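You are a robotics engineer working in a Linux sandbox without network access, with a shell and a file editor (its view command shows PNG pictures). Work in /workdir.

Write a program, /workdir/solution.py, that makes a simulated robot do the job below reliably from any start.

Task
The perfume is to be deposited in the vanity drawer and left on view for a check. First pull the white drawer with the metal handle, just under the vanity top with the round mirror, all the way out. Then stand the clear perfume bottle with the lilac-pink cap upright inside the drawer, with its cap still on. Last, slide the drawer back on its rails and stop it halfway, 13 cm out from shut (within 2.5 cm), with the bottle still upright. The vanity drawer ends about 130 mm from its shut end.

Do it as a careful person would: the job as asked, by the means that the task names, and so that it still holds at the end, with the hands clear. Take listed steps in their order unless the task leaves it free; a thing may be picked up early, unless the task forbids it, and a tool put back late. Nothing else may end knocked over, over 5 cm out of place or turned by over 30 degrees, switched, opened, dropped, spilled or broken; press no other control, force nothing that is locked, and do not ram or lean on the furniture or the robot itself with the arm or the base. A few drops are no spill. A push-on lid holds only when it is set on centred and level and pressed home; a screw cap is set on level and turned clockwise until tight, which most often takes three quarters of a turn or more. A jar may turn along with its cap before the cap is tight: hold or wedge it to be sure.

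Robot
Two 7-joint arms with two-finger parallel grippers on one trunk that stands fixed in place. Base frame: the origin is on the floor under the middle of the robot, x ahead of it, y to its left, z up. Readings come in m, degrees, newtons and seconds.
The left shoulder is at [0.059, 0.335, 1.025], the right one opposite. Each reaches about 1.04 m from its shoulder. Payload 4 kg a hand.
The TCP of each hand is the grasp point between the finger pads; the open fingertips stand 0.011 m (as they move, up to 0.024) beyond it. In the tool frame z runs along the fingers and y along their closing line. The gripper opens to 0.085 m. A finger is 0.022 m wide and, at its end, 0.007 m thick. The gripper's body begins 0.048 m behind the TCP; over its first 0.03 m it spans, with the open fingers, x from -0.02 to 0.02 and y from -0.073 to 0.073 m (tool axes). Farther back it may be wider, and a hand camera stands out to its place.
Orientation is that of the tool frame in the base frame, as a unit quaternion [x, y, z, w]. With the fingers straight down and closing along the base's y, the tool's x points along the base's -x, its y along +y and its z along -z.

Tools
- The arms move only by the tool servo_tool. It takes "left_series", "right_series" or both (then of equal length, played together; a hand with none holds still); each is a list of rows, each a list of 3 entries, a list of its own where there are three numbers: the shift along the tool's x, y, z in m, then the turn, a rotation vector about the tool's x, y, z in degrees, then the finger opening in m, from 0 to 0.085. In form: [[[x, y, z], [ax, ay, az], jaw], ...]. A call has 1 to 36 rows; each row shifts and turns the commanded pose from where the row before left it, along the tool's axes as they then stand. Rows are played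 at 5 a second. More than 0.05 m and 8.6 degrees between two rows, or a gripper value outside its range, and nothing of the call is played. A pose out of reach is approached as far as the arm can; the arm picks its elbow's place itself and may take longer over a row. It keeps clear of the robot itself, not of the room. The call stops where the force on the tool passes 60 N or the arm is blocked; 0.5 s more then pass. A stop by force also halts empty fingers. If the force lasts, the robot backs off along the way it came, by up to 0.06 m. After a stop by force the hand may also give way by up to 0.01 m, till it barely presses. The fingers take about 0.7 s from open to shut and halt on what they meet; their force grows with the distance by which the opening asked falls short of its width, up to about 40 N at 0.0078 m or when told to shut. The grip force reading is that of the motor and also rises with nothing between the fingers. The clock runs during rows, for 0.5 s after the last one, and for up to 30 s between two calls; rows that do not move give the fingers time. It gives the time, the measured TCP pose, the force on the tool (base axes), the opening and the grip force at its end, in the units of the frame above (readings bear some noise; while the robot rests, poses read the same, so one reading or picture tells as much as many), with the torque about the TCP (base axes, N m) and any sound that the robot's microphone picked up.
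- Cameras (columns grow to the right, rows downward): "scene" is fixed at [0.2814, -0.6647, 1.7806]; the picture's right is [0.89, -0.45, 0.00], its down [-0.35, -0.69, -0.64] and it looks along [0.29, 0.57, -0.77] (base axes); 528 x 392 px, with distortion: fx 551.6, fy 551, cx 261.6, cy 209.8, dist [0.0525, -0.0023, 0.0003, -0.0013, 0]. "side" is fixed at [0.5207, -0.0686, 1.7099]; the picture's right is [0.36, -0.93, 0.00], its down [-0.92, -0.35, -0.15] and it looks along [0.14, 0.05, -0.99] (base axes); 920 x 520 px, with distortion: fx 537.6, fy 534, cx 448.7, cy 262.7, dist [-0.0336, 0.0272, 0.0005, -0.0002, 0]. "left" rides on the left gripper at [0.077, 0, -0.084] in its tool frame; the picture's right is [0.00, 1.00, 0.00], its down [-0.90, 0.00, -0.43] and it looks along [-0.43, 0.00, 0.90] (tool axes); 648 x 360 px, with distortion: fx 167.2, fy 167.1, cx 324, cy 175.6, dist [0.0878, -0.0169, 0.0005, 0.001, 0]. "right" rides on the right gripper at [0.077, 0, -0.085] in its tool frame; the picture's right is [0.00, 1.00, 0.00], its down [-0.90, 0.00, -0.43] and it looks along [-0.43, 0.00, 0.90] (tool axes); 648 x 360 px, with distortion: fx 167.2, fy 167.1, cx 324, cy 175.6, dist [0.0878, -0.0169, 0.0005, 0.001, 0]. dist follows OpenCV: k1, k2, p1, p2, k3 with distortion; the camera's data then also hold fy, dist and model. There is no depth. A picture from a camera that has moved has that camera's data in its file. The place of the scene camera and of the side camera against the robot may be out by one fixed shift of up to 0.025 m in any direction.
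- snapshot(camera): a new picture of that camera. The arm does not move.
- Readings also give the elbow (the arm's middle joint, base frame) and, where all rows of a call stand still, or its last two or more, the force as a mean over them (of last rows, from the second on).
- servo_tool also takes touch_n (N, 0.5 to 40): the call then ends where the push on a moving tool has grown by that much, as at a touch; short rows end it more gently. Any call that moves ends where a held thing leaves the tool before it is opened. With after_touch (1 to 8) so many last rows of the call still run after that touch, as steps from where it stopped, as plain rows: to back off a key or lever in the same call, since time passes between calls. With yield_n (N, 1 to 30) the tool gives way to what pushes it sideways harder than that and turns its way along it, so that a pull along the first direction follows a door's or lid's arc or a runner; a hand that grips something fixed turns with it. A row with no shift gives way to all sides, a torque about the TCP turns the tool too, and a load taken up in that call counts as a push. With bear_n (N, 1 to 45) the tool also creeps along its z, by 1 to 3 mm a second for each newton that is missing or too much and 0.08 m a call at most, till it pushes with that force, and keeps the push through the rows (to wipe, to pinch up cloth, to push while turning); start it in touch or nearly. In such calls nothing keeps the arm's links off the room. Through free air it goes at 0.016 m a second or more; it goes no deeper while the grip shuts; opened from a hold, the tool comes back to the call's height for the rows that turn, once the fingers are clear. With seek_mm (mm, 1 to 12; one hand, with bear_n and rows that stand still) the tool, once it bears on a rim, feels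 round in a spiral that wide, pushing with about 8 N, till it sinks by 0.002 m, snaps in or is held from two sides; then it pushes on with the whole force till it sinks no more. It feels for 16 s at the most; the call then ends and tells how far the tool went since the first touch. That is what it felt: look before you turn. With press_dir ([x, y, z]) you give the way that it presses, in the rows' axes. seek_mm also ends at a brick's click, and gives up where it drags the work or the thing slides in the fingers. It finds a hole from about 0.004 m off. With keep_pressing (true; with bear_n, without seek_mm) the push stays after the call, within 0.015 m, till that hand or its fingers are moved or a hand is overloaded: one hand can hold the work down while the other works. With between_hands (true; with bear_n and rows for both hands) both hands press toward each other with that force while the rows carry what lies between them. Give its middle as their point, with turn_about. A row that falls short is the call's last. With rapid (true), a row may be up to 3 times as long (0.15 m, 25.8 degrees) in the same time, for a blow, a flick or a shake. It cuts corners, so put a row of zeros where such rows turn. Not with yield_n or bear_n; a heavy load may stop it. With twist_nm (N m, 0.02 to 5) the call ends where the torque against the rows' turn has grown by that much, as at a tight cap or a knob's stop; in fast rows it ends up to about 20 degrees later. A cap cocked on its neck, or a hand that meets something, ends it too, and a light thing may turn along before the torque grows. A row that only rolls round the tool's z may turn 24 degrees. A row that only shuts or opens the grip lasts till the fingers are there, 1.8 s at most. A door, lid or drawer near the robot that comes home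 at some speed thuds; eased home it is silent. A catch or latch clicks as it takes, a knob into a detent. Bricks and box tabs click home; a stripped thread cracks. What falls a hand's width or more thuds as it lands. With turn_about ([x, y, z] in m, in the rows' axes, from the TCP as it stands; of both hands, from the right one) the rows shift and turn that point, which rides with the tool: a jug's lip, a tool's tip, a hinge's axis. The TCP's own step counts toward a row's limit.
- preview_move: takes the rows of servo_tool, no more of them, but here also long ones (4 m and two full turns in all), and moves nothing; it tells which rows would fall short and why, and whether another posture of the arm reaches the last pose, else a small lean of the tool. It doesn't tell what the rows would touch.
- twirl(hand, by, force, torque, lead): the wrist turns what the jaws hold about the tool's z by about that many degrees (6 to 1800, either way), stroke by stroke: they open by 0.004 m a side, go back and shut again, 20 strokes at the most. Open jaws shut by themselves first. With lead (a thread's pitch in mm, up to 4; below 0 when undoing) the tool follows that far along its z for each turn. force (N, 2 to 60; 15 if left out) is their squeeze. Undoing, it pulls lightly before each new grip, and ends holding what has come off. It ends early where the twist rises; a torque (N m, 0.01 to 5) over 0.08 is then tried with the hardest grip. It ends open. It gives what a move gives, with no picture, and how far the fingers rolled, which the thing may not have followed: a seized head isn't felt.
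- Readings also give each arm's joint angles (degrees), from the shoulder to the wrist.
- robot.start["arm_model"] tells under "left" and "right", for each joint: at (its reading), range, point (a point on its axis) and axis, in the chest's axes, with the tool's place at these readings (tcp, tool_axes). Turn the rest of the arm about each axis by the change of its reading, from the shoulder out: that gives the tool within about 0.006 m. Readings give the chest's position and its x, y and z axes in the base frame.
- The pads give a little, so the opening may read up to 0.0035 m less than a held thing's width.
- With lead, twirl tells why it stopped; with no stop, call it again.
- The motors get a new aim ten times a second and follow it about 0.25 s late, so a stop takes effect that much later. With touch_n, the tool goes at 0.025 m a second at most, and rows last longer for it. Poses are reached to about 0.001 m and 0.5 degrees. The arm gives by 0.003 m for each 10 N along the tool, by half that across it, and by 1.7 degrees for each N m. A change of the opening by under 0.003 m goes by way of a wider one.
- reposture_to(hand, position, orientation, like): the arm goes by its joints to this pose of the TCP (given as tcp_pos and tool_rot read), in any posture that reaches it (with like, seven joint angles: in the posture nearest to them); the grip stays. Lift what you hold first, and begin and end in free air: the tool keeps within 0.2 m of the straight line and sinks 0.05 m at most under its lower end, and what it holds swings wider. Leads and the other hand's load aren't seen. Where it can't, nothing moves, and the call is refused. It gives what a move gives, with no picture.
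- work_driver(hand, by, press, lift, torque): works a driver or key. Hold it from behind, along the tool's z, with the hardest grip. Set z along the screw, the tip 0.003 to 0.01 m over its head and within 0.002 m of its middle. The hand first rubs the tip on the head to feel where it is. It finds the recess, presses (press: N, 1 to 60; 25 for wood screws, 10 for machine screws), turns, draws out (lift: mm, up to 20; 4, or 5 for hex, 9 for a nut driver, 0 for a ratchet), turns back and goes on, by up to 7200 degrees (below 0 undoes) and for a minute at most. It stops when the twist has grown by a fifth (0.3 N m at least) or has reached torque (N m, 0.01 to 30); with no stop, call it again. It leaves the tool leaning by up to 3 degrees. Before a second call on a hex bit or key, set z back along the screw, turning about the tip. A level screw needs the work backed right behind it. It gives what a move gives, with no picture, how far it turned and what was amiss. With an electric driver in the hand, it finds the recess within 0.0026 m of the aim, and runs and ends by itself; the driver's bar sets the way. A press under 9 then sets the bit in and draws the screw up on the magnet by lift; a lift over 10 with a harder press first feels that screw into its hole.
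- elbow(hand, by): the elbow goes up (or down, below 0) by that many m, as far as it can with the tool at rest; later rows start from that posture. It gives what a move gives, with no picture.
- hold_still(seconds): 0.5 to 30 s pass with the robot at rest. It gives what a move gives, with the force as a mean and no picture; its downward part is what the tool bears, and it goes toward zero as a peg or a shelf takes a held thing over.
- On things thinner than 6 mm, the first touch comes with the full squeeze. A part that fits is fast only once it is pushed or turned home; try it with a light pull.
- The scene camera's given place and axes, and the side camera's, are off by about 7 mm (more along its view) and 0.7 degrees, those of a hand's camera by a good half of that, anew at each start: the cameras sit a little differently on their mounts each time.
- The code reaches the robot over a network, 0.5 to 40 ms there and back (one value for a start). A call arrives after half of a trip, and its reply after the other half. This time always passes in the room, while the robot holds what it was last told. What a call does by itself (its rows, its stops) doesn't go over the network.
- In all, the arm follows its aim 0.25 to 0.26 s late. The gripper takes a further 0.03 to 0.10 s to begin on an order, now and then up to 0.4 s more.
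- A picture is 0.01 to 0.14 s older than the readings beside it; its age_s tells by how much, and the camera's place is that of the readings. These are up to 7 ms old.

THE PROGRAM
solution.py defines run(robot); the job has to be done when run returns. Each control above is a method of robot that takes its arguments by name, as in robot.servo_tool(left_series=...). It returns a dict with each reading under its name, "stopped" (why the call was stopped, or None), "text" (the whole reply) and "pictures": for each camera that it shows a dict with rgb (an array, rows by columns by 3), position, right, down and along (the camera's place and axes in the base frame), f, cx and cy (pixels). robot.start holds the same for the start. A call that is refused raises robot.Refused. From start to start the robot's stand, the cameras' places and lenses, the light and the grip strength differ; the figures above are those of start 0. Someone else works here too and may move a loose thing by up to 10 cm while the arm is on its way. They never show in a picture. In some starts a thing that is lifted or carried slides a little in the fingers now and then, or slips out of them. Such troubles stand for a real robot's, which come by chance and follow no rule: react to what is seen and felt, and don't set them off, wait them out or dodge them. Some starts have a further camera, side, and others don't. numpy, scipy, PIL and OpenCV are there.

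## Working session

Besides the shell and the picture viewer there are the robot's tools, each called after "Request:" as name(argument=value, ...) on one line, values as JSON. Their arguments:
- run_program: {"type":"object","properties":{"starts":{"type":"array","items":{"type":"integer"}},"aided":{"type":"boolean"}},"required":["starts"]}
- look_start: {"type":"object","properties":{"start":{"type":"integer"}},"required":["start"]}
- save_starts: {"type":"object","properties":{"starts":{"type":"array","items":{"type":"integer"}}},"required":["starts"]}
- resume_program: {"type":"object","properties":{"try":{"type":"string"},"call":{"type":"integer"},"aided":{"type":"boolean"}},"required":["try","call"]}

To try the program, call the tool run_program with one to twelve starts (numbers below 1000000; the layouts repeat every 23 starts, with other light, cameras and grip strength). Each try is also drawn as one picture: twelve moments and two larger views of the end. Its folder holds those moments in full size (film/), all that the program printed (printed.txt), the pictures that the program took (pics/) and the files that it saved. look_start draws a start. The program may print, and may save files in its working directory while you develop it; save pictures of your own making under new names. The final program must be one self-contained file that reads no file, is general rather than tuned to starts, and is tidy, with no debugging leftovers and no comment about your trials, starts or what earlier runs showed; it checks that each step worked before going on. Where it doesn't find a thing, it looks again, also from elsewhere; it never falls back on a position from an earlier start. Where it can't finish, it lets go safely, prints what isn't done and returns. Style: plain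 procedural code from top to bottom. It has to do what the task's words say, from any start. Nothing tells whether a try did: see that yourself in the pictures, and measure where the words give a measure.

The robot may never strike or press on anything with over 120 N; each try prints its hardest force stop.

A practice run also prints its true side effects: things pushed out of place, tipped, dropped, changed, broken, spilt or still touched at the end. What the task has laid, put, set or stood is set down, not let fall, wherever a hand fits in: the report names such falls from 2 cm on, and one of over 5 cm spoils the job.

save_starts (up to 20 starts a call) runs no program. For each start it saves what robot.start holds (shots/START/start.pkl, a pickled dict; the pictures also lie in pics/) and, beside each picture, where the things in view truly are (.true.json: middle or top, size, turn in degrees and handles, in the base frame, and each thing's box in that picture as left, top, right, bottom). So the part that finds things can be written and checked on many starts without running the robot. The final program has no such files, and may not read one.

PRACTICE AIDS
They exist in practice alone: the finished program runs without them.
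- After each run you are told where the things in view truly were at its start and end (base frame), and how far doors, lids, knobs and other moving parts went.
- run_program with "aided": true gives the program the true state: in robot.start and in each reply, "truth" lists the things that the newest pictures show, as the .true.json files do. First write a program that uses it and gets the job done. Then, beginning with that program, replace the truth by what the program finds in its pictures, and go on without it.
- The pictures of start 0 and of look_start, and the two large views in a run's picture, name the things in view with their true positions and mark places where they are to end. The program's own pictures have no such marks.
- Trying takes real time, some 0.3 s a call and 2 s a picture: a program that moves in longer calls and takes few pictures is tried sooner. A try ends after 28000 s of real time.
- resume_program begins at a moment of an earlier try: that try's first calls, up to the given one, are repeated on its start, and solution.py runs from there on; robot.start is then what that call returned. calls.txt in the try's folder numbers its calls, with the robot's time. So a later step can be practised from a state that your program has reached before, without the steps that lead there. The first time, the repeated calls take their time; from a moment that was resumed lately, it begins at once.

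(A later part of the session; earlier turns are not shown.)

Request:
run_program(starts=[100,101,102,103,104,105,106,107,108,109,110,111])

```text
start 100: the program ran to its end; ended at 93 s after 58 calls; force stops 0; side effects: none; picture: runs/011_start100/film.png
truly, at the start (base frame, m): vanity drawer middle [0.86, 0.232, 0.626], slid to 0.0 (shut 0.0, open 0.26); perfume bottle middle [0.824, 0.202, 0.788], turned -45.0 degrees; dropper teat middle [0.529, 0.365, 0.77], slid to -0.0 (shut 0.0, open 0.002); dropper teat middle [0.526, 0.368, 0.77], slid to -0.0 (shut 0.0, open 0.002); dropper teat middle [0.583, 0.338, 0.766], slid to -0.0 (shut 0.0, open 0.002); dropper teat middle [0.632, 0.29, 0.766], slid to -0.0 (shut 0.0, open 0.002); short dropper middle [0.607, 0.368, 0.765], turned -42.0 degrees; long dropper middle [0.572, 0.417, 0.763], turned -42.0 degrees; begun small amber bottle middle [0.598, 0.395, 0.784], turned -45.0 degrees; large amber bottle middle [0.547, 0.455, 0.811], turned -45.0 degrees; short dropper middle [0.656, 0.32, 0.765], turned -41.0 degrees; unused small amber bottle middle [0.655, 0.342, 0.784], turned 5.0 degrees; dropper teat middle [0.693, 0.243, 0.766], slid to -0.0 (shut 0.0, open 0.002); unused small amber bottle middle [0.706, 0.29, 0.784], turned 55.0 degrees; short dropper middle [0.72, 0.271, 0.765], turned -46.0 degrees; perfume cap middle [0.824, 0.202, 0.825], turned -45.0 degrees
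truly, at the end (base frame, m): vanity drawer middle [0.769, 0.141, 0.626], slid to 0.1294 (shut 0.0, open 0.26); perfume bottle middle [0.702, 0.095, 0.614], turned -90.0 degrees; vanity drawer top [0.782, 0.157, 0.581], turned -45.0 degrees; dropper teat middle [0.693, 0.243, 0.766], slid to -0.0 (shut 0.0, open 0.002); short dropper middle [0.72, 0.271, 0.765], turned -46.0 degrees; perfume cap middle [0.702, 0.095, 0.651], turned -90.0 degrees; unused small amber bottle middle [0.706, 0.29, 0.784], turned 55.0 degrees; dropper teat middle [0.632, 0.29, 0.766], slid to -0.0 (shut 0.0, open 0.002); short dropper middle [0.656, 0.32, 0.765], turned -41.0 degrees; unused small amber bottle middle [0.655, 0.342, 0.784], turned 5.0 degrees; dropper teat middle [0.583, 0.338, 0.766], slid to -0.0 (shut 0.0, open 0.002); short dropper middle [0.607, 0.368, 0.765], turned -42.0 degrees; dropper teat middle [0.902, -0.031, 0.885], slid to -0.0 (shut 0.0, open 0.002); dropper teat middle [0.904, -0.034, 0.885], slid to -0.0 (shut 0.0, open 0.002); begun small amber bottle middle [0.598, 0.395, 0.784], turned -45.0 degrees; labelled stock bottle's dropper middle [0.903, -0.033, 0.818], turned -50.0 degrees
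truly, parts that move: vanity drawer slides from 0 (shut) to 260 (open) mm: 0 at the start, 0 to 259.9 on the way, 129.4 at the end; dropper teat slides from 0 (shut) to 2 (open) mm: -0 at the start, -0 to -0 on the way, -0 at the end
Done: the perfume stands in the drawer, which is 120 mm out.

start 101: the program ran to its end; ended at 110 s after 75 calls; force stops 0; side effects: none; picture: runs/011_start101/film.png
truly, at the start (base frame, m): vanity drawer middle [0.896, 0.126, 0.626], slid to 0.0 (shut 0.0, open 0.26); perfume bottle middle [0.859, 0.096, 0.788], turned -45.0 degrees; dropper teat middle [0.564, 0.259, 0.77], slid to -0.0 (shut 0.0, open 0.002); dropper teat middle [0.561, 0.262, 0.77], slid to -0.0 (shut 0.0, open 0.002); dropper teat middle [0.618, 0.232, 0.766], slid to -0.0 (shut 0.0, open 0.002); dropper teat middle [0.615, 0.234, 0.765], slid to -0.0 (shut 0.0, open 0.002); long dropper middle [0.607, 0.311, 0.763], turned -42.0 degrees; short dropper middle [0.643, 0.262, 0.765], turned -42.0 degrees; begun small amber bottle middle [0.633, 0.289, 0.784], turned -45.0 degrees; large amber bottle middle [0.583, 0.349, 0.811], turned -45.0 degrees; dropper teat middle [0.665, 0.186, 0.765], slid to -0.0 (shut 0.0, open 0.002); dropper teat middle [0.667, 0.184, 0.766], slid to -0.0 (shut 0.0, open 0.002); short dropper middle [0.692, 0.214, 0.765], turned -41.0 degrees; unused small amber bottle middle [0.69, 0.236, 0.784], turned 5.0 degrees; unused small amber bottle middle [0.741, 0.184, 0.784], turned 55.0 degrees; dropper teat middle [0.726, 0.14, 0.765], slid to -0.0 (shut 0.0, open 0.002)
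truly, at the end (base frame, m): vanity drawer middle [0.803, 0.033, 0.626], slid to 0.1311 (shut 0.0, open 0.26); perfume bottle middle [0.74, -0.012, 0.614], turned -90.0 degrees; vanity drawer top [0.816, 0.05, 0.581], turned -45.0 degrees; dropper teat middle [0.729, 0.137, 0.766], slid to -0.0 (shut 0.0, open 0.002); short dropper middle [0.755, 0.165, 0.765], turned -46.0 degrees; unused small amber bottle middle [0.741, 0.184, 0.784], turned 55.0 degrees; perfume cap middle [0.74, -0.012, 0.651], turned -90.0 degrees; short dropper middle [0.692, 0.214, 0.765], turned -41.0 degrees; unused small amber bottle middle [0.69, 0.236, 0.784], turned 5.0 degrees; short dropper middle [0.643, 0.262, 0.765], turned -42.0 degrees; dropper teat middle [0.937, -0.137, 0.885], slid to -0.0 (shut 0.0, open 0.002); labelled stock bottle's dropper middle [0.938, -0.139, 0.818], turned -50.0 degrees; begun small amber bottle middle [0.633, 0.289, 0.784], turned -45.0 degrees; large labelled serum bottle middle [0.938, -0.139, 0.811], turned -50.0 degrees; long dropper middle [0.607, 0.311, 0.763], turned -42.0 degrees; pen cap middle [1.056, 0.123, 0.925], turned -41.0 degrees
truly, parts that move: vanity drawer slides from 0 (shut) to 260 (open) mm: 0 at the start, 0 to 259.9 on the way, 131.1 at the end; dropper teat slides from 0 (shut) to 2 (open) mm: -0 at the start, -0 to -0 on the way, -0 at the end
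Done: the perfume stands in the drawer, which is 130 mm out.

start 102: the program ran to its end; ended at 93 s after 56 calls; force stops 0; side effects: none; picture: runs/011_start102/film.png
truly, at the start (base frame, m): vanity drawer middle [0.895, 0.197, 0.626], slid to 0.0 (shut 0.0, open 0.26); perfume bottle middle [0.859, 0.167, 0.788], turned -45.0 degrees; dropper teat middle [0.561, 0.333, 0.77], slid to -0.0 (shut 0.0, open 0.002); dropper teat middle [0.564, 0.33, 0.77], slid to -0.0 (shut 0.0, open 0.002); large amber bottle middle [0.583, 0.42, 0.811], turned -45.0 degrees; long dropper middle [0.607, 0.381, 0.763], turned -42.0 degrees; begun small amber bottle middle [0.633, 0.36, 0.784], turned -45.0 degrees; dropper teat middle [0.618, 0.303, 0.766], slid to -0.0 (shut 0.0, open 0.002); dropper teat middle [0.615, 0.305, 0.765], slid to -0.0 (shut 0.0, open 0.002); short dropper middle [0.642, 0.333, 0.765], turned -42.0 degrees; unused small amber bottle middle [0.69, 0.307, 0.784], turned 5.0 degrees; dropper teat middle [0.665, 0.257, 0.765], slid to -0.0 (shut 0.0, open 0.002); dropper teat middle [0.667, 0.255, 0.766], slid to -0.0 (shut 0.0, open 0.002); short dropper middle [0.692, 0.285, 0.765], turned -41.0 degrees; unused small amber bottle middle [0.741, 0.254, 0.784], turned 55.0 degrees; dropper teat middle [0.726, 0.21, 0.765], slid to -0.0 (shut 0.0, open 0.002)
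truly, at the end (base frame, m): vanity drawer middle [0.803, 0.104, 0.626], slid to 0.1311 (shut 0.0, open 0.26); perfume bottle middle [0.737, 0.058, 0.614], turned -91.0 degrees; dropper teat middle [0.728, 0.208, 0.766], slid to -0.0 (shut 0.0, open 0.002); dropper teat middle [0.726, 0.21, 0.765], slid to -0.0 (shut 0.0, open 0.002); short dropper middle [0.755, 0.236, 0.765], turned -46.0 degrees; perfume cap middle [0.737, 0.058, 0.651], turned -91.0 degrees; unused small amber bottle middle [0.741, 0.254, 0.784], turned 55.0 degrees; dropper teat middle [0.667, 0.255, 0.766], slid to -0.0 (shut 0.0, open 0.002); dropper teat middle [0.665, 0.257, 0.765], slid to -0.0 (shut 0.0, open 0.002); short dropper middle [0.692, 0.285, 0.765], turned -41.0 degrees; unused small amber bottle middle [0.69, 0.307, 0.784], turned 5.0 degrees; dropper teat middle [0.618, 0.303, 0.766], slid to -0.0 (shut 0.0, open 0.002); dropper teat middle [0.615, 0.305, 0.765], slid to -0.0 (shut 0.0, open 0.002); short dropper middle [0.642, 0.333, 0.765], turned -42.0 degrees; dropper teat middle [0.937, -0.067, 0.885], slid to -0.0 (shut 0.0, open 0.002); labelled stock bottle's dropper middle [0.938, -0.068, 0.818], turned -50.0 degrees
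truly, parts that move: vanity drawer slides from 0 (shut) to 260 (open) mm: 0 at the start, 0 to 260 on the way, 131.1 at the end; dropper teat slides from 0 (shut) to 2 (open) mm: -0 at the start, -0 to -0 on the way, -0 at the end
Done: the perfume stands in the drawer, which is 131 mm out.

start 103: the program ran to its end; ended at 93 s after 56 calls; force stops 0; side effects: none; picture: runs/011_start103/film.png
truly, at the start (base frame, m): vanity drawer middle [0.86, 0.232, 0.626], slid to 0.0 (shut 0.0, open 0.26); perfume bottle middle [0.824, 0.202, 0.788], turned -45.0 degrees; dropper teat middle [0.529, 0.365, 0.77], slid to -0.0 (shut 0.0, open 0.002); dropper teat middle [0.526, 0.368, 0.77], slid to -0.0 (shut 0.0, open 0.002); dropper teat middle [0.583, 0.338, 0.766], slid to -0.0 (shut 0.0, open 0.002); long dropper middle [0.572, 0.417, 0.763], turned -42.0 degrees; large amber bottle middle [0.547, 0.455, 0.811], turned -45.0 degrees; short dropper middle [0.607, 0.368, 0.765], turned -42.0 degrees; begun small amber bottle middle [0.598, 0.395, 0.784], turned -45.0 degrees; dropper teat middle [0.632, 0.29, 0.766], slid to -0.0 (shut 0.0, open 0.002); unused small amber bottle middle [0.655, 0.342, 0.784], turned 5.0 degrees; short dropper middle [0.656, 0.32, 0.765], turned -41.0 degrees; unused small amber bottle middle [0.706, 0.29, 0.784], turned 55.0 degrees; dropper teat middle [0.693, 0.243, 0.766], slid to -0.0 (shut 0.0, open 0.002); short dropper middle [0.72, 0.271, 0.765], turned -46.0 degrees; perfume cap middle [0.824, 0.202, 0.825], turned -45.0 degrees
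truly, at the end (base frame, m): vanity drawer middle [0.768, 0.14, 0.626], slid to 0.1304 (shut 0.0, open 0.26); perfume bottle middle [0.702, 0.1, 0.614], turned -90.0 degrees; dropper teat middle [0.693, 0.243, 0.766], slid to -0.0 (shut 0.0, open 0.002); short dropper middle [0.72, 0.271, 0.765], turned -46.0 degrees; unused small amber bottle middle [0.706, 0.29, 0.784], turned 55.0 degrees; perfume cap middle [0.702, 0.1, 0.651], turned -90.0 degrees; dropper teat middle [0.632, 0.29, 0.766], slid to -0.0 (shut 0.0, open 0.002); short dropper middle [0.656, 0.32, 0.765], turned -41.0 degrees; unused small amber bottle middle [0.655, 0.342, 0.784], turned 5.0 degrees; short dropper middle [0.607, 0.368, 0.765], turned -42.0 degrees; dropper teat middle [0.902, -0.031, 0.885], slid to -0.0 (shut 0.0, open 0.002); begun small amber bottle middle [0.598, 0.395, 0.784], turned -45.0 degrees; dropper teat middle [0.904, -0.034, 0.885], slid to -0.0 (shut 0.0, open 0.002); labelled stock bottle's dropper middle [0.903, -0.033, 0.818], turned -50.0 degrees; large labelled serum bottle middle [0.903, -0.033, 0.811], turned -50.0 degrees; long dropper middle [0.572, 0.417, 0.763], turned -42.0 degrees
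truly, parts that move: vanity drawer slides from 0 (shut) to 260 (open) mm: 0 at the start, 0 to 259.9 on the way, 130.4 at the end; dropper teat slides from 0 (shut) to 2 (open) mm: -0 at the start, -0 to -0 on the way, -0 at the end
Done: the perfume stands in the drawer, which is 128 mm out.

start 104: the program ran to its end; ended at 89 s after 56 calls; force stops 0; side effects: none; picture: runs/011_start104/film.png
truly, at the start (base frame, m): vanity drawer middle [0.896, 0.126, 0.626], slid to 0.0 (shut 0.0, open 0.26); perfume bottle middle [0.859, 0.096, 0.788], turned -45.0 degrees; dropper teat middle [0.564, 0.259, 0.77], slid to -0.0 (shut 0.0, open 0.002); dropper teat middle [0.561, 0.262, 0.77], slid to -0.0 (shut 0.0, open 0.002); large amber bottle middle [0.583, 0.349, 0.811], turned -45.0 degrees; begun small amber bottle middle [0.633, 0.289, 0.784], turned -45.0 degrees; long dropper middle [0.607, 0.311, 0.763], turned -42.0 degrees; dropper teat middle [0.618, 0.232, 0.766], slid to -0.0 (shut 0.0, open 0.002); dropper teat middle [0.615, 0.234, 0.765], slid to -0.0 (shut 0.0, open 0.002); short dropper middle [0.643, 0.262, 0.765], turned -42.0 degrees; unused small amber bottle middle [0.69, 0.236, 0.784], turned 5.0 degrees; dropper teat middle [0.665, 0.186, 0.765], slid to -0.0 (shut 0.0, open 0.002); dropper teat middle [0.667, 0.184, 0.766], slid to -0.0 (shut 0.0, open 0.002); short dropper middle [0.692, 0.214, 0.765], turned -41.0 degrees; unused small amber bottle middle [0.741, 0.184, 0.784], turned 55.0 degrees; dropper teat middle [0.726, 0.14, 0.765], slid to -0.0 (shut 0.0, open 0.002)
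truly, at the end (base frame, m): vanity drawer middle [0.803, 0.034, 0.626], slid to 0.1309 (shut 0.0, open 0.26); perfume bottle middle [0.736, -0.009, 0.614], turned -89.0 degrees; dropper teat middle [0.729, 0.137, 0.766], slid to -0.0 (shut 0.0, open 0.002); dropper teat middle [0.726, 0.14, 0.765], slid to -0.0 (shut 0.0, open 0.002); short dropper middle [0.755, 0.165, 0.765], turned -46.0 degrees; unused small amber bottle middle [0.741, 0.184, 0.784], turned 55.0 degrees; perfume cap middle [0.736, -0.009, 0.651], turned -89.0 degrees; dropper teat middle [0.667, 0.184, 0.766], slid to -0.0 (shut 0.0, open 0.002); dropper teat middle [0.665, 0.186, 0.765], slid to -0.0 (shut 0.0, open 0.002); short dropper middle [0.692, 0.214, 0.765], turned -41.0 degrees; unused small amber bottle middle [0.69, 0.236, 0.784], turned 5.0 degrees; dropper teat middle [0.618, 0.232, 0.766], slid to -0.0 (shut 0.0, open 0.002); dropper teat middle [0.615, 0.234, 0.765], slid to -0.0 (shut 0.0, open 0.002); short dropper middle [0.643, 0.262, 0.765], turned -42.0 degrees; begun small amber bottle middle [0.633, 0.289, 0.784], turned -45.0 degrees; dropper teat middle [0.937, -0.137, 0.885], slid to -0.0 (shut 0.0, open 0.002)
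truly, parts that move: vanity drawer slides from 0 (shut) to 260 (open) mm: 0 at the start, 0 to 259.9 on the way, 130.9 at the end; dropper teat slides from 0 (shut) to 2 (open) mm: -0 at the start, -0 to -0 on the way, -0 at the end
Done: the perfume stands in the drawer, which is 130 mm out.

start 105: the program ran to its end; ended at 90 s after 56 calls; force stops 0; side effects: none; picture: runs/011_start105/film.png
truly, at the start (base frame, m): vanity drawer middle [0.895, 0.197, 0.626], slid to 0.0 (shut 0.0, open 0.26); perfume bottle middle [0.859, 0.167, 0.788], turned -45.0 degrees; dropper teat middle [0.564, 0.33, 0.77], slid to -0.0 (shut 0.0, open 0.002); dropper teat middle [0.561, 0.333, 0.77], slid to -0.0 (shut 0.0, open 0.002); dropper teat middle [0.618, 0.303, 0.766], slid to -0.0 (shut 0.0, open 0.002); dropper teat middle [0.667, 0.255, 0.766], slid to -0.0 (shut 0.0, open 0.002); short dropper middle [0.642, 0.333, 0.765], turned -42.0 degrees; long dropper middle [0.607, 0.381, 0.763], turned -42.0 degrees; short dropper middle [0.692, 0.285, 0.765], turned -41.0 degrees; begun small amber bottle middle [0.633, 0.36, 0.784], turned -45.0 degrees; unused small amber bottle middle [0.69, 0.307, 0.784], turned 5.0 degrees; large amber bottle middle [0.583, 0.42, 0.811], turned -45.0 degrees; dropper teat middle [0.728, 0.208, 0.766], slid to -0.0 (shut 0.0, open 0.002); unused small amber bottle middle [0.741, 0.254, 0.784], turned 55.0 degrees; short dropper middle [0.755, 0.236, 0.765], turned -46.0 degrees; perfume cap middle [0.859, 0.167, 0.825], turned -45.0 degrees
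truly, at the end (base frame, m): vanity drawer middle [0.803, 0.104, 0.626], slid to 0.1307 (shut 0.0, open 0.26); perfume bottle middle [0.739, 0.063, 0.614], turned -90.0 degrees; vanity drawer top [0.816, 0.121, 0.581], turned -45.0 degrees; dropper teat middle [0.728, 0.208, 0.766], slid to -0.0 (shut 0.0, open 0.002); short dropper middle [0.755, 0.236, 0.765], turned -46.0 degrees; unused small amber bottle middle [0.741, 0.254, 0.784], turned 55.0 degrees; perfume cap middle [0.739, 0.063, 0.651], turned -90.0 degrees; dropper teat middle [0.667, 0.255, 0.766], slid to -0.0 (shut 0.0, open 0.002); short dropper middle [0.692, 0.285, 0.765], turned -41.0 degrees; unused small amber bottle middle [0.69, 0.307, 0.784], turned 5.0 degrees; dropper teat middle [0.618, 0.303, 0.766], slid to -0.0 (shut 0.0, open 0.002); short dropper middle [0.642, 0.333, 0.765], turned -42.0 degrees; dropper teat middle [0.937, -0.067, 0.885], slid to -0.0 (shut 0.0, open 0.002); dropper teat middle [0.94, -0.07, 0.885], slid to -0.0 (shut 0.0, open 0.002); begun small amber bottle middle [0.633, 0.36, 0.784], turned -45.0 degrees; labelled stock bottle's dropper middle [0.938, -0.068, 0.818], turned -50.0 degrees
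truly, parts that move: vanity drawer slides from 0 (shut) to 260 (open) mm: 0 at the start, 0 to 260 on the way, 130.7 at the end; dropper teat slides from 0 (shut) to 2 (open) mm: -0 at the start, -0 to -0 on the way, -0 at the end
Done: the perfume stands in the drawer, which is 131 mm out.

start 106: the program ran to its end; ended at 91 s after 56 calls; force stops 0; side effects: none; picture: runs/011_start106/film.png
truly, at the start (base frame, m): vanity drawer middle [0.86, 0.232, 0.626], slid to 0.0 (shut 0.0, open 0.26); perfume bottle middle [0.824, 0.202, 0.788], turned -45.0 degrees; dropper teat middle [0.529, 0.365, 0.77], slid to -0.0 (shut 0.0, open 0.002); dropper teat middle [0.526, 0.368, 0.77], slid to -0.0 (shut 0.0, open 0.002); dropper teat middle [0.583, 0.338, 0.766], slid to -0.0 (shut 0.0, open 0.002); dropper teat middle [0.58, 0.34, 0.765], slid to -0.0 (shut 0.0, open 0.002); begun small amber bottle middle [0.598, 0.395, 0.784], turned -45.0 degrees; long dropper middle [0.572, 0.417, 0.763], turned -42.0 degrees; short dropper middle [0.607, 0.368, 0.765], turned -42.0 degrees; large amber bottle middle [0.547, 0.455, 0.811], turned -45.0 degrees; unused small amber bottle middle [0.655, 0.342, 0.784], turned 5.0 degrees; dropper teat middle [0.629, 0.292, 0.765], slid to -0.0 (shut 0.0, open 0.002); dropper teat middle [0.632, 0.29, 0.766], slid to -0.0 (shut 0.0, open 0.002); short dropper middle [0.656, 0.32, 0.765], turned -41.0 degrees; unused small amber bottle middle [0.706, 0.29, 0.784], turned 55.0 degrees; dropper teat middle [0.691, 0.246, 0.765], slid to -0.0 (shut 0.0, open 0.002)
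truly, at the end (base frame, m): vanity drawer middle [0.767, 0.139, 0.626], slid to 0.1317 (shut 0.0, open 0.26); perfume bottle middle [0.702, 0.097, 0.614], turned -90.0 degrees; dropper teat middle [0.693, 0.243, 0.766], slid to -0.0 (shut 0.0, open 0.002); dropper teat middle [0.691, 0.246, 0.765], slid to -0.0 (shut 0.0, open 0.002); short dropper middle [0.72, 0.271, 0.765], turned -46.0 degrees; unused small amber bottle middle [0.706, 0.29, 0.784], turned 55.0 degrees; perfume cap middle [0.702, 0.097, 0.651], turned -90.0 degrees; dropper teat middle [0.632, 0.29, 0.766], slid to -0.0 (shut 0.0, open 0.002); short dropper middle [0.656, 0.32, 0.765], turned -41.0 degrees; dropper teat middle [0.583, 0.338, 0.766], slid to -0.0 (shut 0.0, open 0.002); short dropper middle [0.607, 0.368, 0.765], turned -42.0 degrees; dropper teat middle [0.902, -0.031, 0.885], slid to -0.0 (shut 0.0, open 0.002); begun small amber bottle middle [0.598, 0.395, 0.784], turned -45.0 degrees; dropper teat middle [0.904, -0.034, 0.885], slid to -0.0 (shut 0.0, open 0.002); labelled stock bottle's dropper middle [0.903, -0.033, 0.818], turned -50.0 degrees; dropper teat middle [0.529, 0.365, 0.77], slid to -0.0 (shut 0.0, open 0.002)
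truly, parts that move: vanity drawer slides from 0 (shut) to 260 (open) mm: 0 at the start, 0 to 259.9 on the way, 131.7 at the end; dropper teat slides from 0 (shut) to 2 (open) mm: -0 at the start, -0 to -0 on the way, -0 at the end
Done: the perfume stands in the drawer, which is 131 mm out.

start 107: the program ran to its end; ended at 89 s after 56 calls; force stops 0; side effects: none; picture: runs/011_start107/film.png
truly, at the start (base frame, m): vanity drawer middle [0.895, 0.197, 0.626], slid to 0.0 (shut 0.0, open 0.26); perfume bottle middle [0.859, 0.167, 0.788], turned -45.0 degrees; dropper teat middle [0.561, 0.333, 0.77], slid to -0.0 (shut 0.0, open 0.002); dropper teat middle [0.564, 0.33, 0.77], slid to -0.0 (shut 0.0, open 0.002); large amber bottle middle [0.583, 0.42, 0.811], turned -45.0 degrees; long dropper middle [0.607, 0.381, 0.763], turned -42.0 degrees; dropper teat middle [0.618, 0.303, 0.766], slid to -0.0 (shut 0.0, open 0.002); dropper teat middle [0.615, 0.305, 0.765], slid to -0.0 (shut 0.0, open 0.002); begun small amber bottle middle [0.633, 0.36, 0.784], turned -45.0 degrees; short dropper middle [0.642, 0.333, 0.765], turned -42.0 degrees; dropper teat middle [0.665, 0.257, 0.765], slid to -0.0 (shut 0.0, open 0.002); dropper teat middle [0.667, 0.255, 0.766], slid to -0.0 (shut 0.0, open 0.002); unused small amber bottle middle [0.69, 0.307, 0.784], turned 5.0 degrees; short dropper middle [0.692, 0.285, 0.765], turned -41.0 degrees; unused small amber bottle middle [0.741, 0.254, 0.784], turned 55.0 degrees; dropper teat middle [0.726, 0.21, 0.765], slid to -0.0 (shut 0.0, open 0.002)
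truly, at the end (base frame, m): vanity drawer middle [0.803, 0.104, 0.626], slid to 0.1312 (shut 0.0, open 0.26); perfume bottle middle [0.735, 0.065, 0.614], turned -90.0 degrees; dropper teat middle [0.728, 0.208, 0.766], slid to -0.0 (shut 0.0, open 0.002); short dropper middle [0.755, 0.236, 0.765], turned -46.0 degrees; unused small amber bottle middle [0.741, 0.254, 0.784], turned 55.0 degrees; perfume cap middle [0.735, 0.065, 0.651], turned -90.0 degrees; dropper teat middle [0.667, 0.255, 0.766], slid to -0.0 (shut 0.0, open 0.002); short dropper middle [0.692, 0.285, 0.765], turned -41.0 degrees; unused small amber bottle middle [0.69, 0.307, 0.784], turned 5.0 degrees; begun small amber bottle middle [0.633, 0.36, 0.784], turned -45.0 degrees; dropper teat middle [0.937, -0.067, 0.885], slid to -0.0 (shut 0.0, open 0.002); dropper teat middle [0.94, -0.07, 0.885], slid to -0.0 (shut 0.0, open 0.002); labelled stock bottle's dropper middle [0.938, -0.068, 0.818], turned -50.0 degrees; dropper teat middle [0.564, 0.33, 0.77], slid to -0.0 (shut 0.0, open 0.002); long dropper middle [0.607, 0.381, 0.763], turned -42.0 degrees; large labelled serum bottle middle [0.938, -0.068, 0.811], turned -50.0 degrees
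truly, parts that move: vanity drawer slides from 0 (shut) to 260 (open) mm: 0 at the start, 0 to 259.9 on the way, 131.2 at the end; dropper teat slides from 0 (shut) to 2 (open) mm: -0 at the start, -0 to -0 on the way, -0 at the end
Done: the perfume stands in the drawer, which is 131 mm out.

start 108: the program ran to its end; ended at 113 s after 75 calls; force stops 0; side effects: none; picture: runs/011_start108/film.png
truly, at the start (base frame, m): vanity drawer middle [0.86, 0.232, 0.626], slid to 0.0 (shut 0.0, open 0.26); perfume bottle middle [0.824, 0.202, 0.788], turned -45.0 degrees; dropper teat middle [0.529, 0.365, 0.77], slid to -0.0 (shut 0.0, open 0.002); dropper teat middle [0.526, 0.368, 0.77], slid to -0.0 (shut 0.0, open 0.002); dropper teat middle [0.583, 0.338, 0.766], slid to -0.0 (shut 0.0, open 0.002); dropper teat middle [0.58, 0.34, 0.765], slid to -0.0 (shut 0.0, open 0.002); begun small amber bottle middle [0.598, 0.395, 0.784], turned -45.0 degrees; short dropper middle [0.607, 0.368, 0.765], turned -42.0 degrees; long dropper middle [0.572, 0.417, 0.763], turned -42.0 degrees; large amber bottle middle [0.547, 0.455, 0.811], turned -45.0 degrees; dropper teat middle [0.629, 0.292, 0.765], slid to -0.0 (shut 0.0, open 0.002); dropper teat middle [0.632, 0.29, 0.766], slid to -0.0 (shut 0.0, open 0.002); unused small amber bottle middle [0.655, 0.342, 0.784], turned 5.0 degrees; short dropper middle [0.656, 0.32, 0.765], turned -41.0 degrees; unused small amber bottle middle [0.706, 0.29, 0.784], turned 55.0 degrees; dropper teat middle [0.691, 0.246, 0.765], slid to -0.0 (shut 0.0, open 0.002)
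truly, at the end (base frame, m): vanity drawer middle [0.767, 0.139, 0.626], slid to 0.132 (shut 0.0, open 0.26); perfume bottle middle [0.702, 0.106, 0.614], turned -89.0 degrees; vanity drawer top [0.78, 0.155, 0.581], turned -45.0 degrees; dropper teat middle [0.693, 0.243, 0.766], slid to -0.0 (shut 0.0, open 0.002); dropper teat middle [0.691, 0.246, 0.765], slid to -0.0 (shut 0.0, open 0.002); short dropper middle [0.72, 0.271, 0.765], turned -46.0 degrees; unused small amber bottle middle [0.706, 0.29, 0.784], turned 55.0 degrees; perfume cap middle [0.702, 0.106, 0.651], turned -89.0 degrees; dropper teat middle [0.632, 0.29, 0.766], slid to -0.0 (shut 0.0, open 0.002); dropper teat middle [0.629, 0.292, 0.765], slid to -0.0 (shut 0.0, open 0.002); short dropper middle [0.656, 0.32, 0.765], turned -41.0 degrees; unused small amber bottle middle [0.655, 0.342, 0.784], turned 5.0 degrees; dropper teat middle [0.583, 0.338, 0.766], slid to -0.0 (shut 0.0, open 0.002); short dropper middle [0.607, 0.368, 0.765], turned -42.0 degrees; begun small amber bottle middle [0.598, 0.395, 0.784], turned -45.0 degrees; dropper teat middle [0.902, -0.031, 0.885], slid to -0.0 (shut 0.0, open 0.002)
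truly, parts that move: vanity drawer slides from 0 (shut) to 260 (open) mm: 0 at the start, 0 to 259.9 on the way, 132 at the end; dropper teat slides from 0 (shut) to 2 (open) mm: -0 at the start, -0 to -0 on the way, -0 at the end
Done: the perfume stands in the drawer, which is 131 mm out.

start 109: the program ran to its end; ended at 116 s after 75 calls; force stops 0; side effects: none; picture: runs/011_start109/film.png
truly, at the start (base frame, m): vanity drawer middle [0.86, 0.232, 0.626], slid to 0.0 (shut 0.0, open 0.26); perfume bottle middle [0.824, 0.202, 0.788], turned -45.0 degrees; dropper teat middle [0.529, 0.365, 0.77], slid to -0.0 (shut 0.0, open 0.002); dropper teat middle [0.526, 0.368, 0.77], slid to -0.0 (shut 0.0, open 0.002); dropper teat middle [0.583, 0.338, 0.766], slid to -0.0 (shut 0.0, open 0.002); dropper teat middle [0.58, 0.34, 0.765], slid to -0.0 (shut 0.0, open 0.002); long dropper middle [0.572, 0.417, 0.763], turned -42.0 degrees; large amber bottle middle [0.547, 0.455, 0.811], turned -45.0 degrees; begun small amber bottle middle [0.598, 0.395, 0.784], turned -45.0 degrees; short dropper middle [0.607, 0.368, 0.765], turned -42.0 degrees; unused small amber bottle middle [0.655, 0.342, 0.784], turned 5.0 degrees; dropper teat middle [0.629, 0.292, 0.765], slid to -0.0 (shut 0.0, open 0.002); dropper teat middle [0.632, 0.29, 0.766], slid to -0.0 (shut 0.0, open 0.002); short dropper middle [0.656, 0.32, 0.765], turned -41.0 degrees; unused small amber bottle middle [0.706, 0.29, 0.784], turned 55.0 degrees; dropper teat middle [0.691, 0.246, 0.765], slid to -0.0 (shut 0.0, open 0.002)
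truly, at the end (base frame, m): vanity drawer middle [0.767, 0.139, 0.626], slid to 0.1314 (shut 0.0, open 0.26); perfume bottle middle [0.701, 0.095, 0.614], turned -90.0 degrees; vanity drawer top [0.78, 0.156, 0.581], turned -45.0 degrees; dropper teat middle [0.693, 0.243, 0.766], slid to -0.0 (shut 0.0, open 0.002); dropper teat middle [0.691, 0.246, 0.765], slid to -0.0 (shut 0.0, open 0.002); short dropper middle [0.72, 0.271, 0.765], turned -46.0 degrees; perfume cap middle [0.701, 0.095, 0.651], turned -90.0 degrees; unused small amber bottle middle [0.706, 0.29, 0.784], turned 55.0 degrees; dropper teat middle [0.632, 0.29, 0.766], slid to -0.0 (shut 0.0, open 0.002); dropper teat middle [0.629, 0.292, 0.765], slid to -0.0 (shut 0.0, open 0.002); short dropper middle [0.656, 0.32, 0.765], turned -41.0 degrees; unused small amber bottle middle [0.655, 0.342, 0.784], turned 5.0 degrees; dropper teat middle [0.583, 0.338, 0.766], slid to -0.0 (shut 0.0, open 0.002); dropper teat middle [0.58, 0.34, 0.765], slid to -0.0 (shut 0.0, open 0.002); short dropper middle [0.607, 0.368, 0.765], turned -42.0 degrees; dropper teat middle [0.902, -0.031, 0.885], slid to -0.0 (shut 0.0, open 0.002)
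truly, parts that move: vanity drawer slides from 0 (shut) to 260 (open) mm: 0 at the start, 0 to 260 on the way, 131.4 at the end; dropper teat slides from 0 (shut) to 2 (open) mm: -0 at the start, -0 to -0 on the way, -0 at the end
Done: the perfume stands in the drawer, which is 131 mm out.

start 110: the program ran to its end; ended at 89 s after 56 calls; force stops 0; side effects: none; picture: runs/011_start110/film.png
truly, at the start (base frame, m): vanity drawer middle [0.86, 0.232, 0.626], slid to 0.0 (shut 0.0, open 0.26); perfume bottle middle [0.824, 0.202, 0.788], turned -45.0 degrees; dropper teat middle [0.526, 0.368, 0.77], slid to -0.0 (shut 0.0, open 0.002); dropper teat middle [0.529, 0.365, 0.77], slid to -0.0 (shut 0.0, open 0.002); dropper teat middle [0.583, 0.338, 0.766], slid to -0.0 (shut 0.0, open 0.002); large amber bottle middle [0.547, 0.455, 0.811], turned -45.0 degrees; dropper teat middle [0.58, 0.34, 0.765], slid to -0.0 (shut 0.0, open 0.002); long dropper middle [0.572, 0.417, 0.763], turned -42.0 degrees; begun small amber bottle middle [0.598, 0.395, 0.784], turned -45.0 degrees; short dropper middle [0.607, 0.368, 0.765], turned -42.0 degrees; dropper teat middle [0.629, 0.292, 0.765], slid to -0.0 (shut 0.0, open 0.002); dropper teat middle [0.632, 0.29, 0.766], slid to -0.0 (shut 0.0, open 0.002); unused small amber bottle middle [0.655, 0.342, 0.784], turned 5.0 degrees; short dropper middle [0.656, 0.32, 0.765], turned -41.0 degrees; unused small amber bottle middle [0.706, 0.29, 0.784], turned 55.0 degrees; dropper teat middle [0.691, 0.246, 0.765], slid to -0.0 (shut 0.0, open 0.002)
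truly, at the end (base frame, m): vanity drawer middle [0.766, 0.138, 0.626], slid to 0.1328 (shut 0.0, open 0.26); perfume bottle middle [0.702, 0.091, 0.614], turned -90.0 degrees; dropper teat middle [0.693, 0.243, 0.766], slid to -0.0 (shut 0.0, open 0.002); dropper teat middle [0.691, 0.246, 0.765], slid to -0.0 (shut 0.0, open 0.002); short dropper middle [0.72, 0.271, 0.765], turned -46.0 degrees; perfume cap middle [0.702, 0.091, 0.651], turned -90.0 degrees; unused small amber bottle middle [0.706, 0.29, 0.784], turned 55.0 degrees; dropper teat middle [0.632, 0.29, 0.766], slid to -0.0 (shut 0.0, open 0.002); dropper teat middle [0.629, 0.292, 0.765], slid to -0.0 (shut 0.0, open 0.002); short dropper middle [0.656, 0.32, 0.765], turned -41.0 degrees; unused small amber bottle middle [0.655, 0.342, 0.784], turned 5.0 degrees; dropper teat middle [0.583, 0.338, 0.766], slid to -0.0 (shut 0.0, open 0.002); dropper teat middle [0.58, 0.34, 0.765], slid to -0.0 (shut 0.0, open 0.002); short dropper middle [0.607, 0.368, 0.765], turned -42.0 degrees; dropper teat middle [0.902, -0.031, 0.885], slid to -0.0 (shut 0.0, open 0.002); dropper teat middle [0.904, -0.034, 0.885], slid to -0.0 (shut 0.0, open 0.002)
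truly, parts that move: vanity drawer slides from 0 (shut) to 260 (open) mm: 0 at the start, 0 to 259.8 on the way, 132.8 at the end; dropper teat slides from 0 (shut) to 2 (open) mm: -0 at the start, -0 to -0 on the way, -0 at the end
Done: the perfume stands in the drawer, which is 131 mm out.

start 111: the program ran to its end; ended at 93 s after 56 calls; force stops 0; side effects: none; picture: runs/011_start111/film.png
truly, at the start (base frame, m): vanity drawer middle [0.86, 0.232, 0.626], slid to 0.0 (shut 0.0, open 0.26); perfume bottle middle [0.824, 0.202, 0.788], turned -45.0 degrees; dropper teat middle [0.583, 0.338, 0.766], slid to -0.0 (shut 0.0, open 0.002); dropper teat middle [0.529, 0.365, 0.77], slid to -0.0 (shut 0.0, open 0.002); dropper teat middle [0.526, 0.368, 0.77], slid to -0.0 (shut 0.0, open 0.002); dropper teat middle [0.632, 0.29, 0.766], slid to -0.0 (shut 0.0, open 0.002); dropper teat middle [0.629, 0.292, 0.765], slid to -0.0 (shut 0.0, open 0.002); short dropper middle [0.607, 0.368, 0.765], turned -42.0 degrees; begun small amber bottle middle [0.598, 0.395, 0.784], turned -45.0 degrees; unused small amber bottle middle [0.655, 0.342, 0.784], turned 5.0 degrees; long dropper middle [0.572, 0.417, 0.763], turned -42.0 degrees; short dropper middle [0.656, 0.32, 0.765], turned -41.0 degrees; large amber bottle middle [0.547, 0.455, 0.811], turned -45.0 degrees; unused small amber bottle middle [0.706, 0.29, 0.784], turned 55.0 degrees; dropper teat middle [0.693, 0.243, 0.766], slid to -0.0 (shut 0.0, open 0.002); short dropper middle [0.72, 0.271, 0.765], turned -46.0 degrees
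truly, at the end (base frame, m): vanity drawer middle [0.768, 0.14, 0.626], slid to 0.1299 (shut 0.0, open 0.26); perfume bottle middle [0.702, 0.097, 0.614], turned -90.0 degrees; dropper teat middle [0.693, 0.243, 0.766], slid to -0.0 (shut 0.0, open 0.002); short dropper middle [0.72, 0.271, 0.765], turned -46.0 degrees; unused small amber bottle middle [0.706, 0.29, 0.784], turned 55.0 degrees; perfume cap middle [0.702, 0.097, 0.651], turned -90.0 degrees; dropper teat middle [0.632, 0.29, 0.766], slid to -0.0 (shut 0.0, open 0.002); short dropper middle [0.656, 0.32, 0.765], turned -41.0 degrees; unused small amber bottle middle [0.655, 0.342, 0.784], turned 5.0 degrees; short dropper middle [0.607, 0.368, 0.765], turned -42.0 degrees; dropper teat middle [0.902, -0.031, 0.885], slid to -0.0 (shut 0.0, open 0.002); begun small amber bottle middle [0.598, 0.395, 0.784], turned -45.0 degrees; labelled stock bottle's dropper middle [0.903, -0.033, 0.818], turned -50.0 degrees; dropper teat middle [0.529, 0.365, 0.77], slid to -0.0 (shut 0.0, open 0.002); dropper teat middle [0.526, 0.368, 0.77], slid to -0.0 (shut 0.0, open 0.002); large labelled serum bottle middle [0.903, -0.033, 0.811], turned -50.0 degrees
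truly, parts that move: vanity drawer slides from 0 (shut) to 260 (open) mm: 0 at the start, 0 to 259.9 on the way, 129.9 at the end; dropper teat slides from 0 (shut) to 2 (open) mm: -0 at the start, -0 to -0 on the way, -0 at the end
Done: the perfume stands in the drawer, which is 130 mm out.
```

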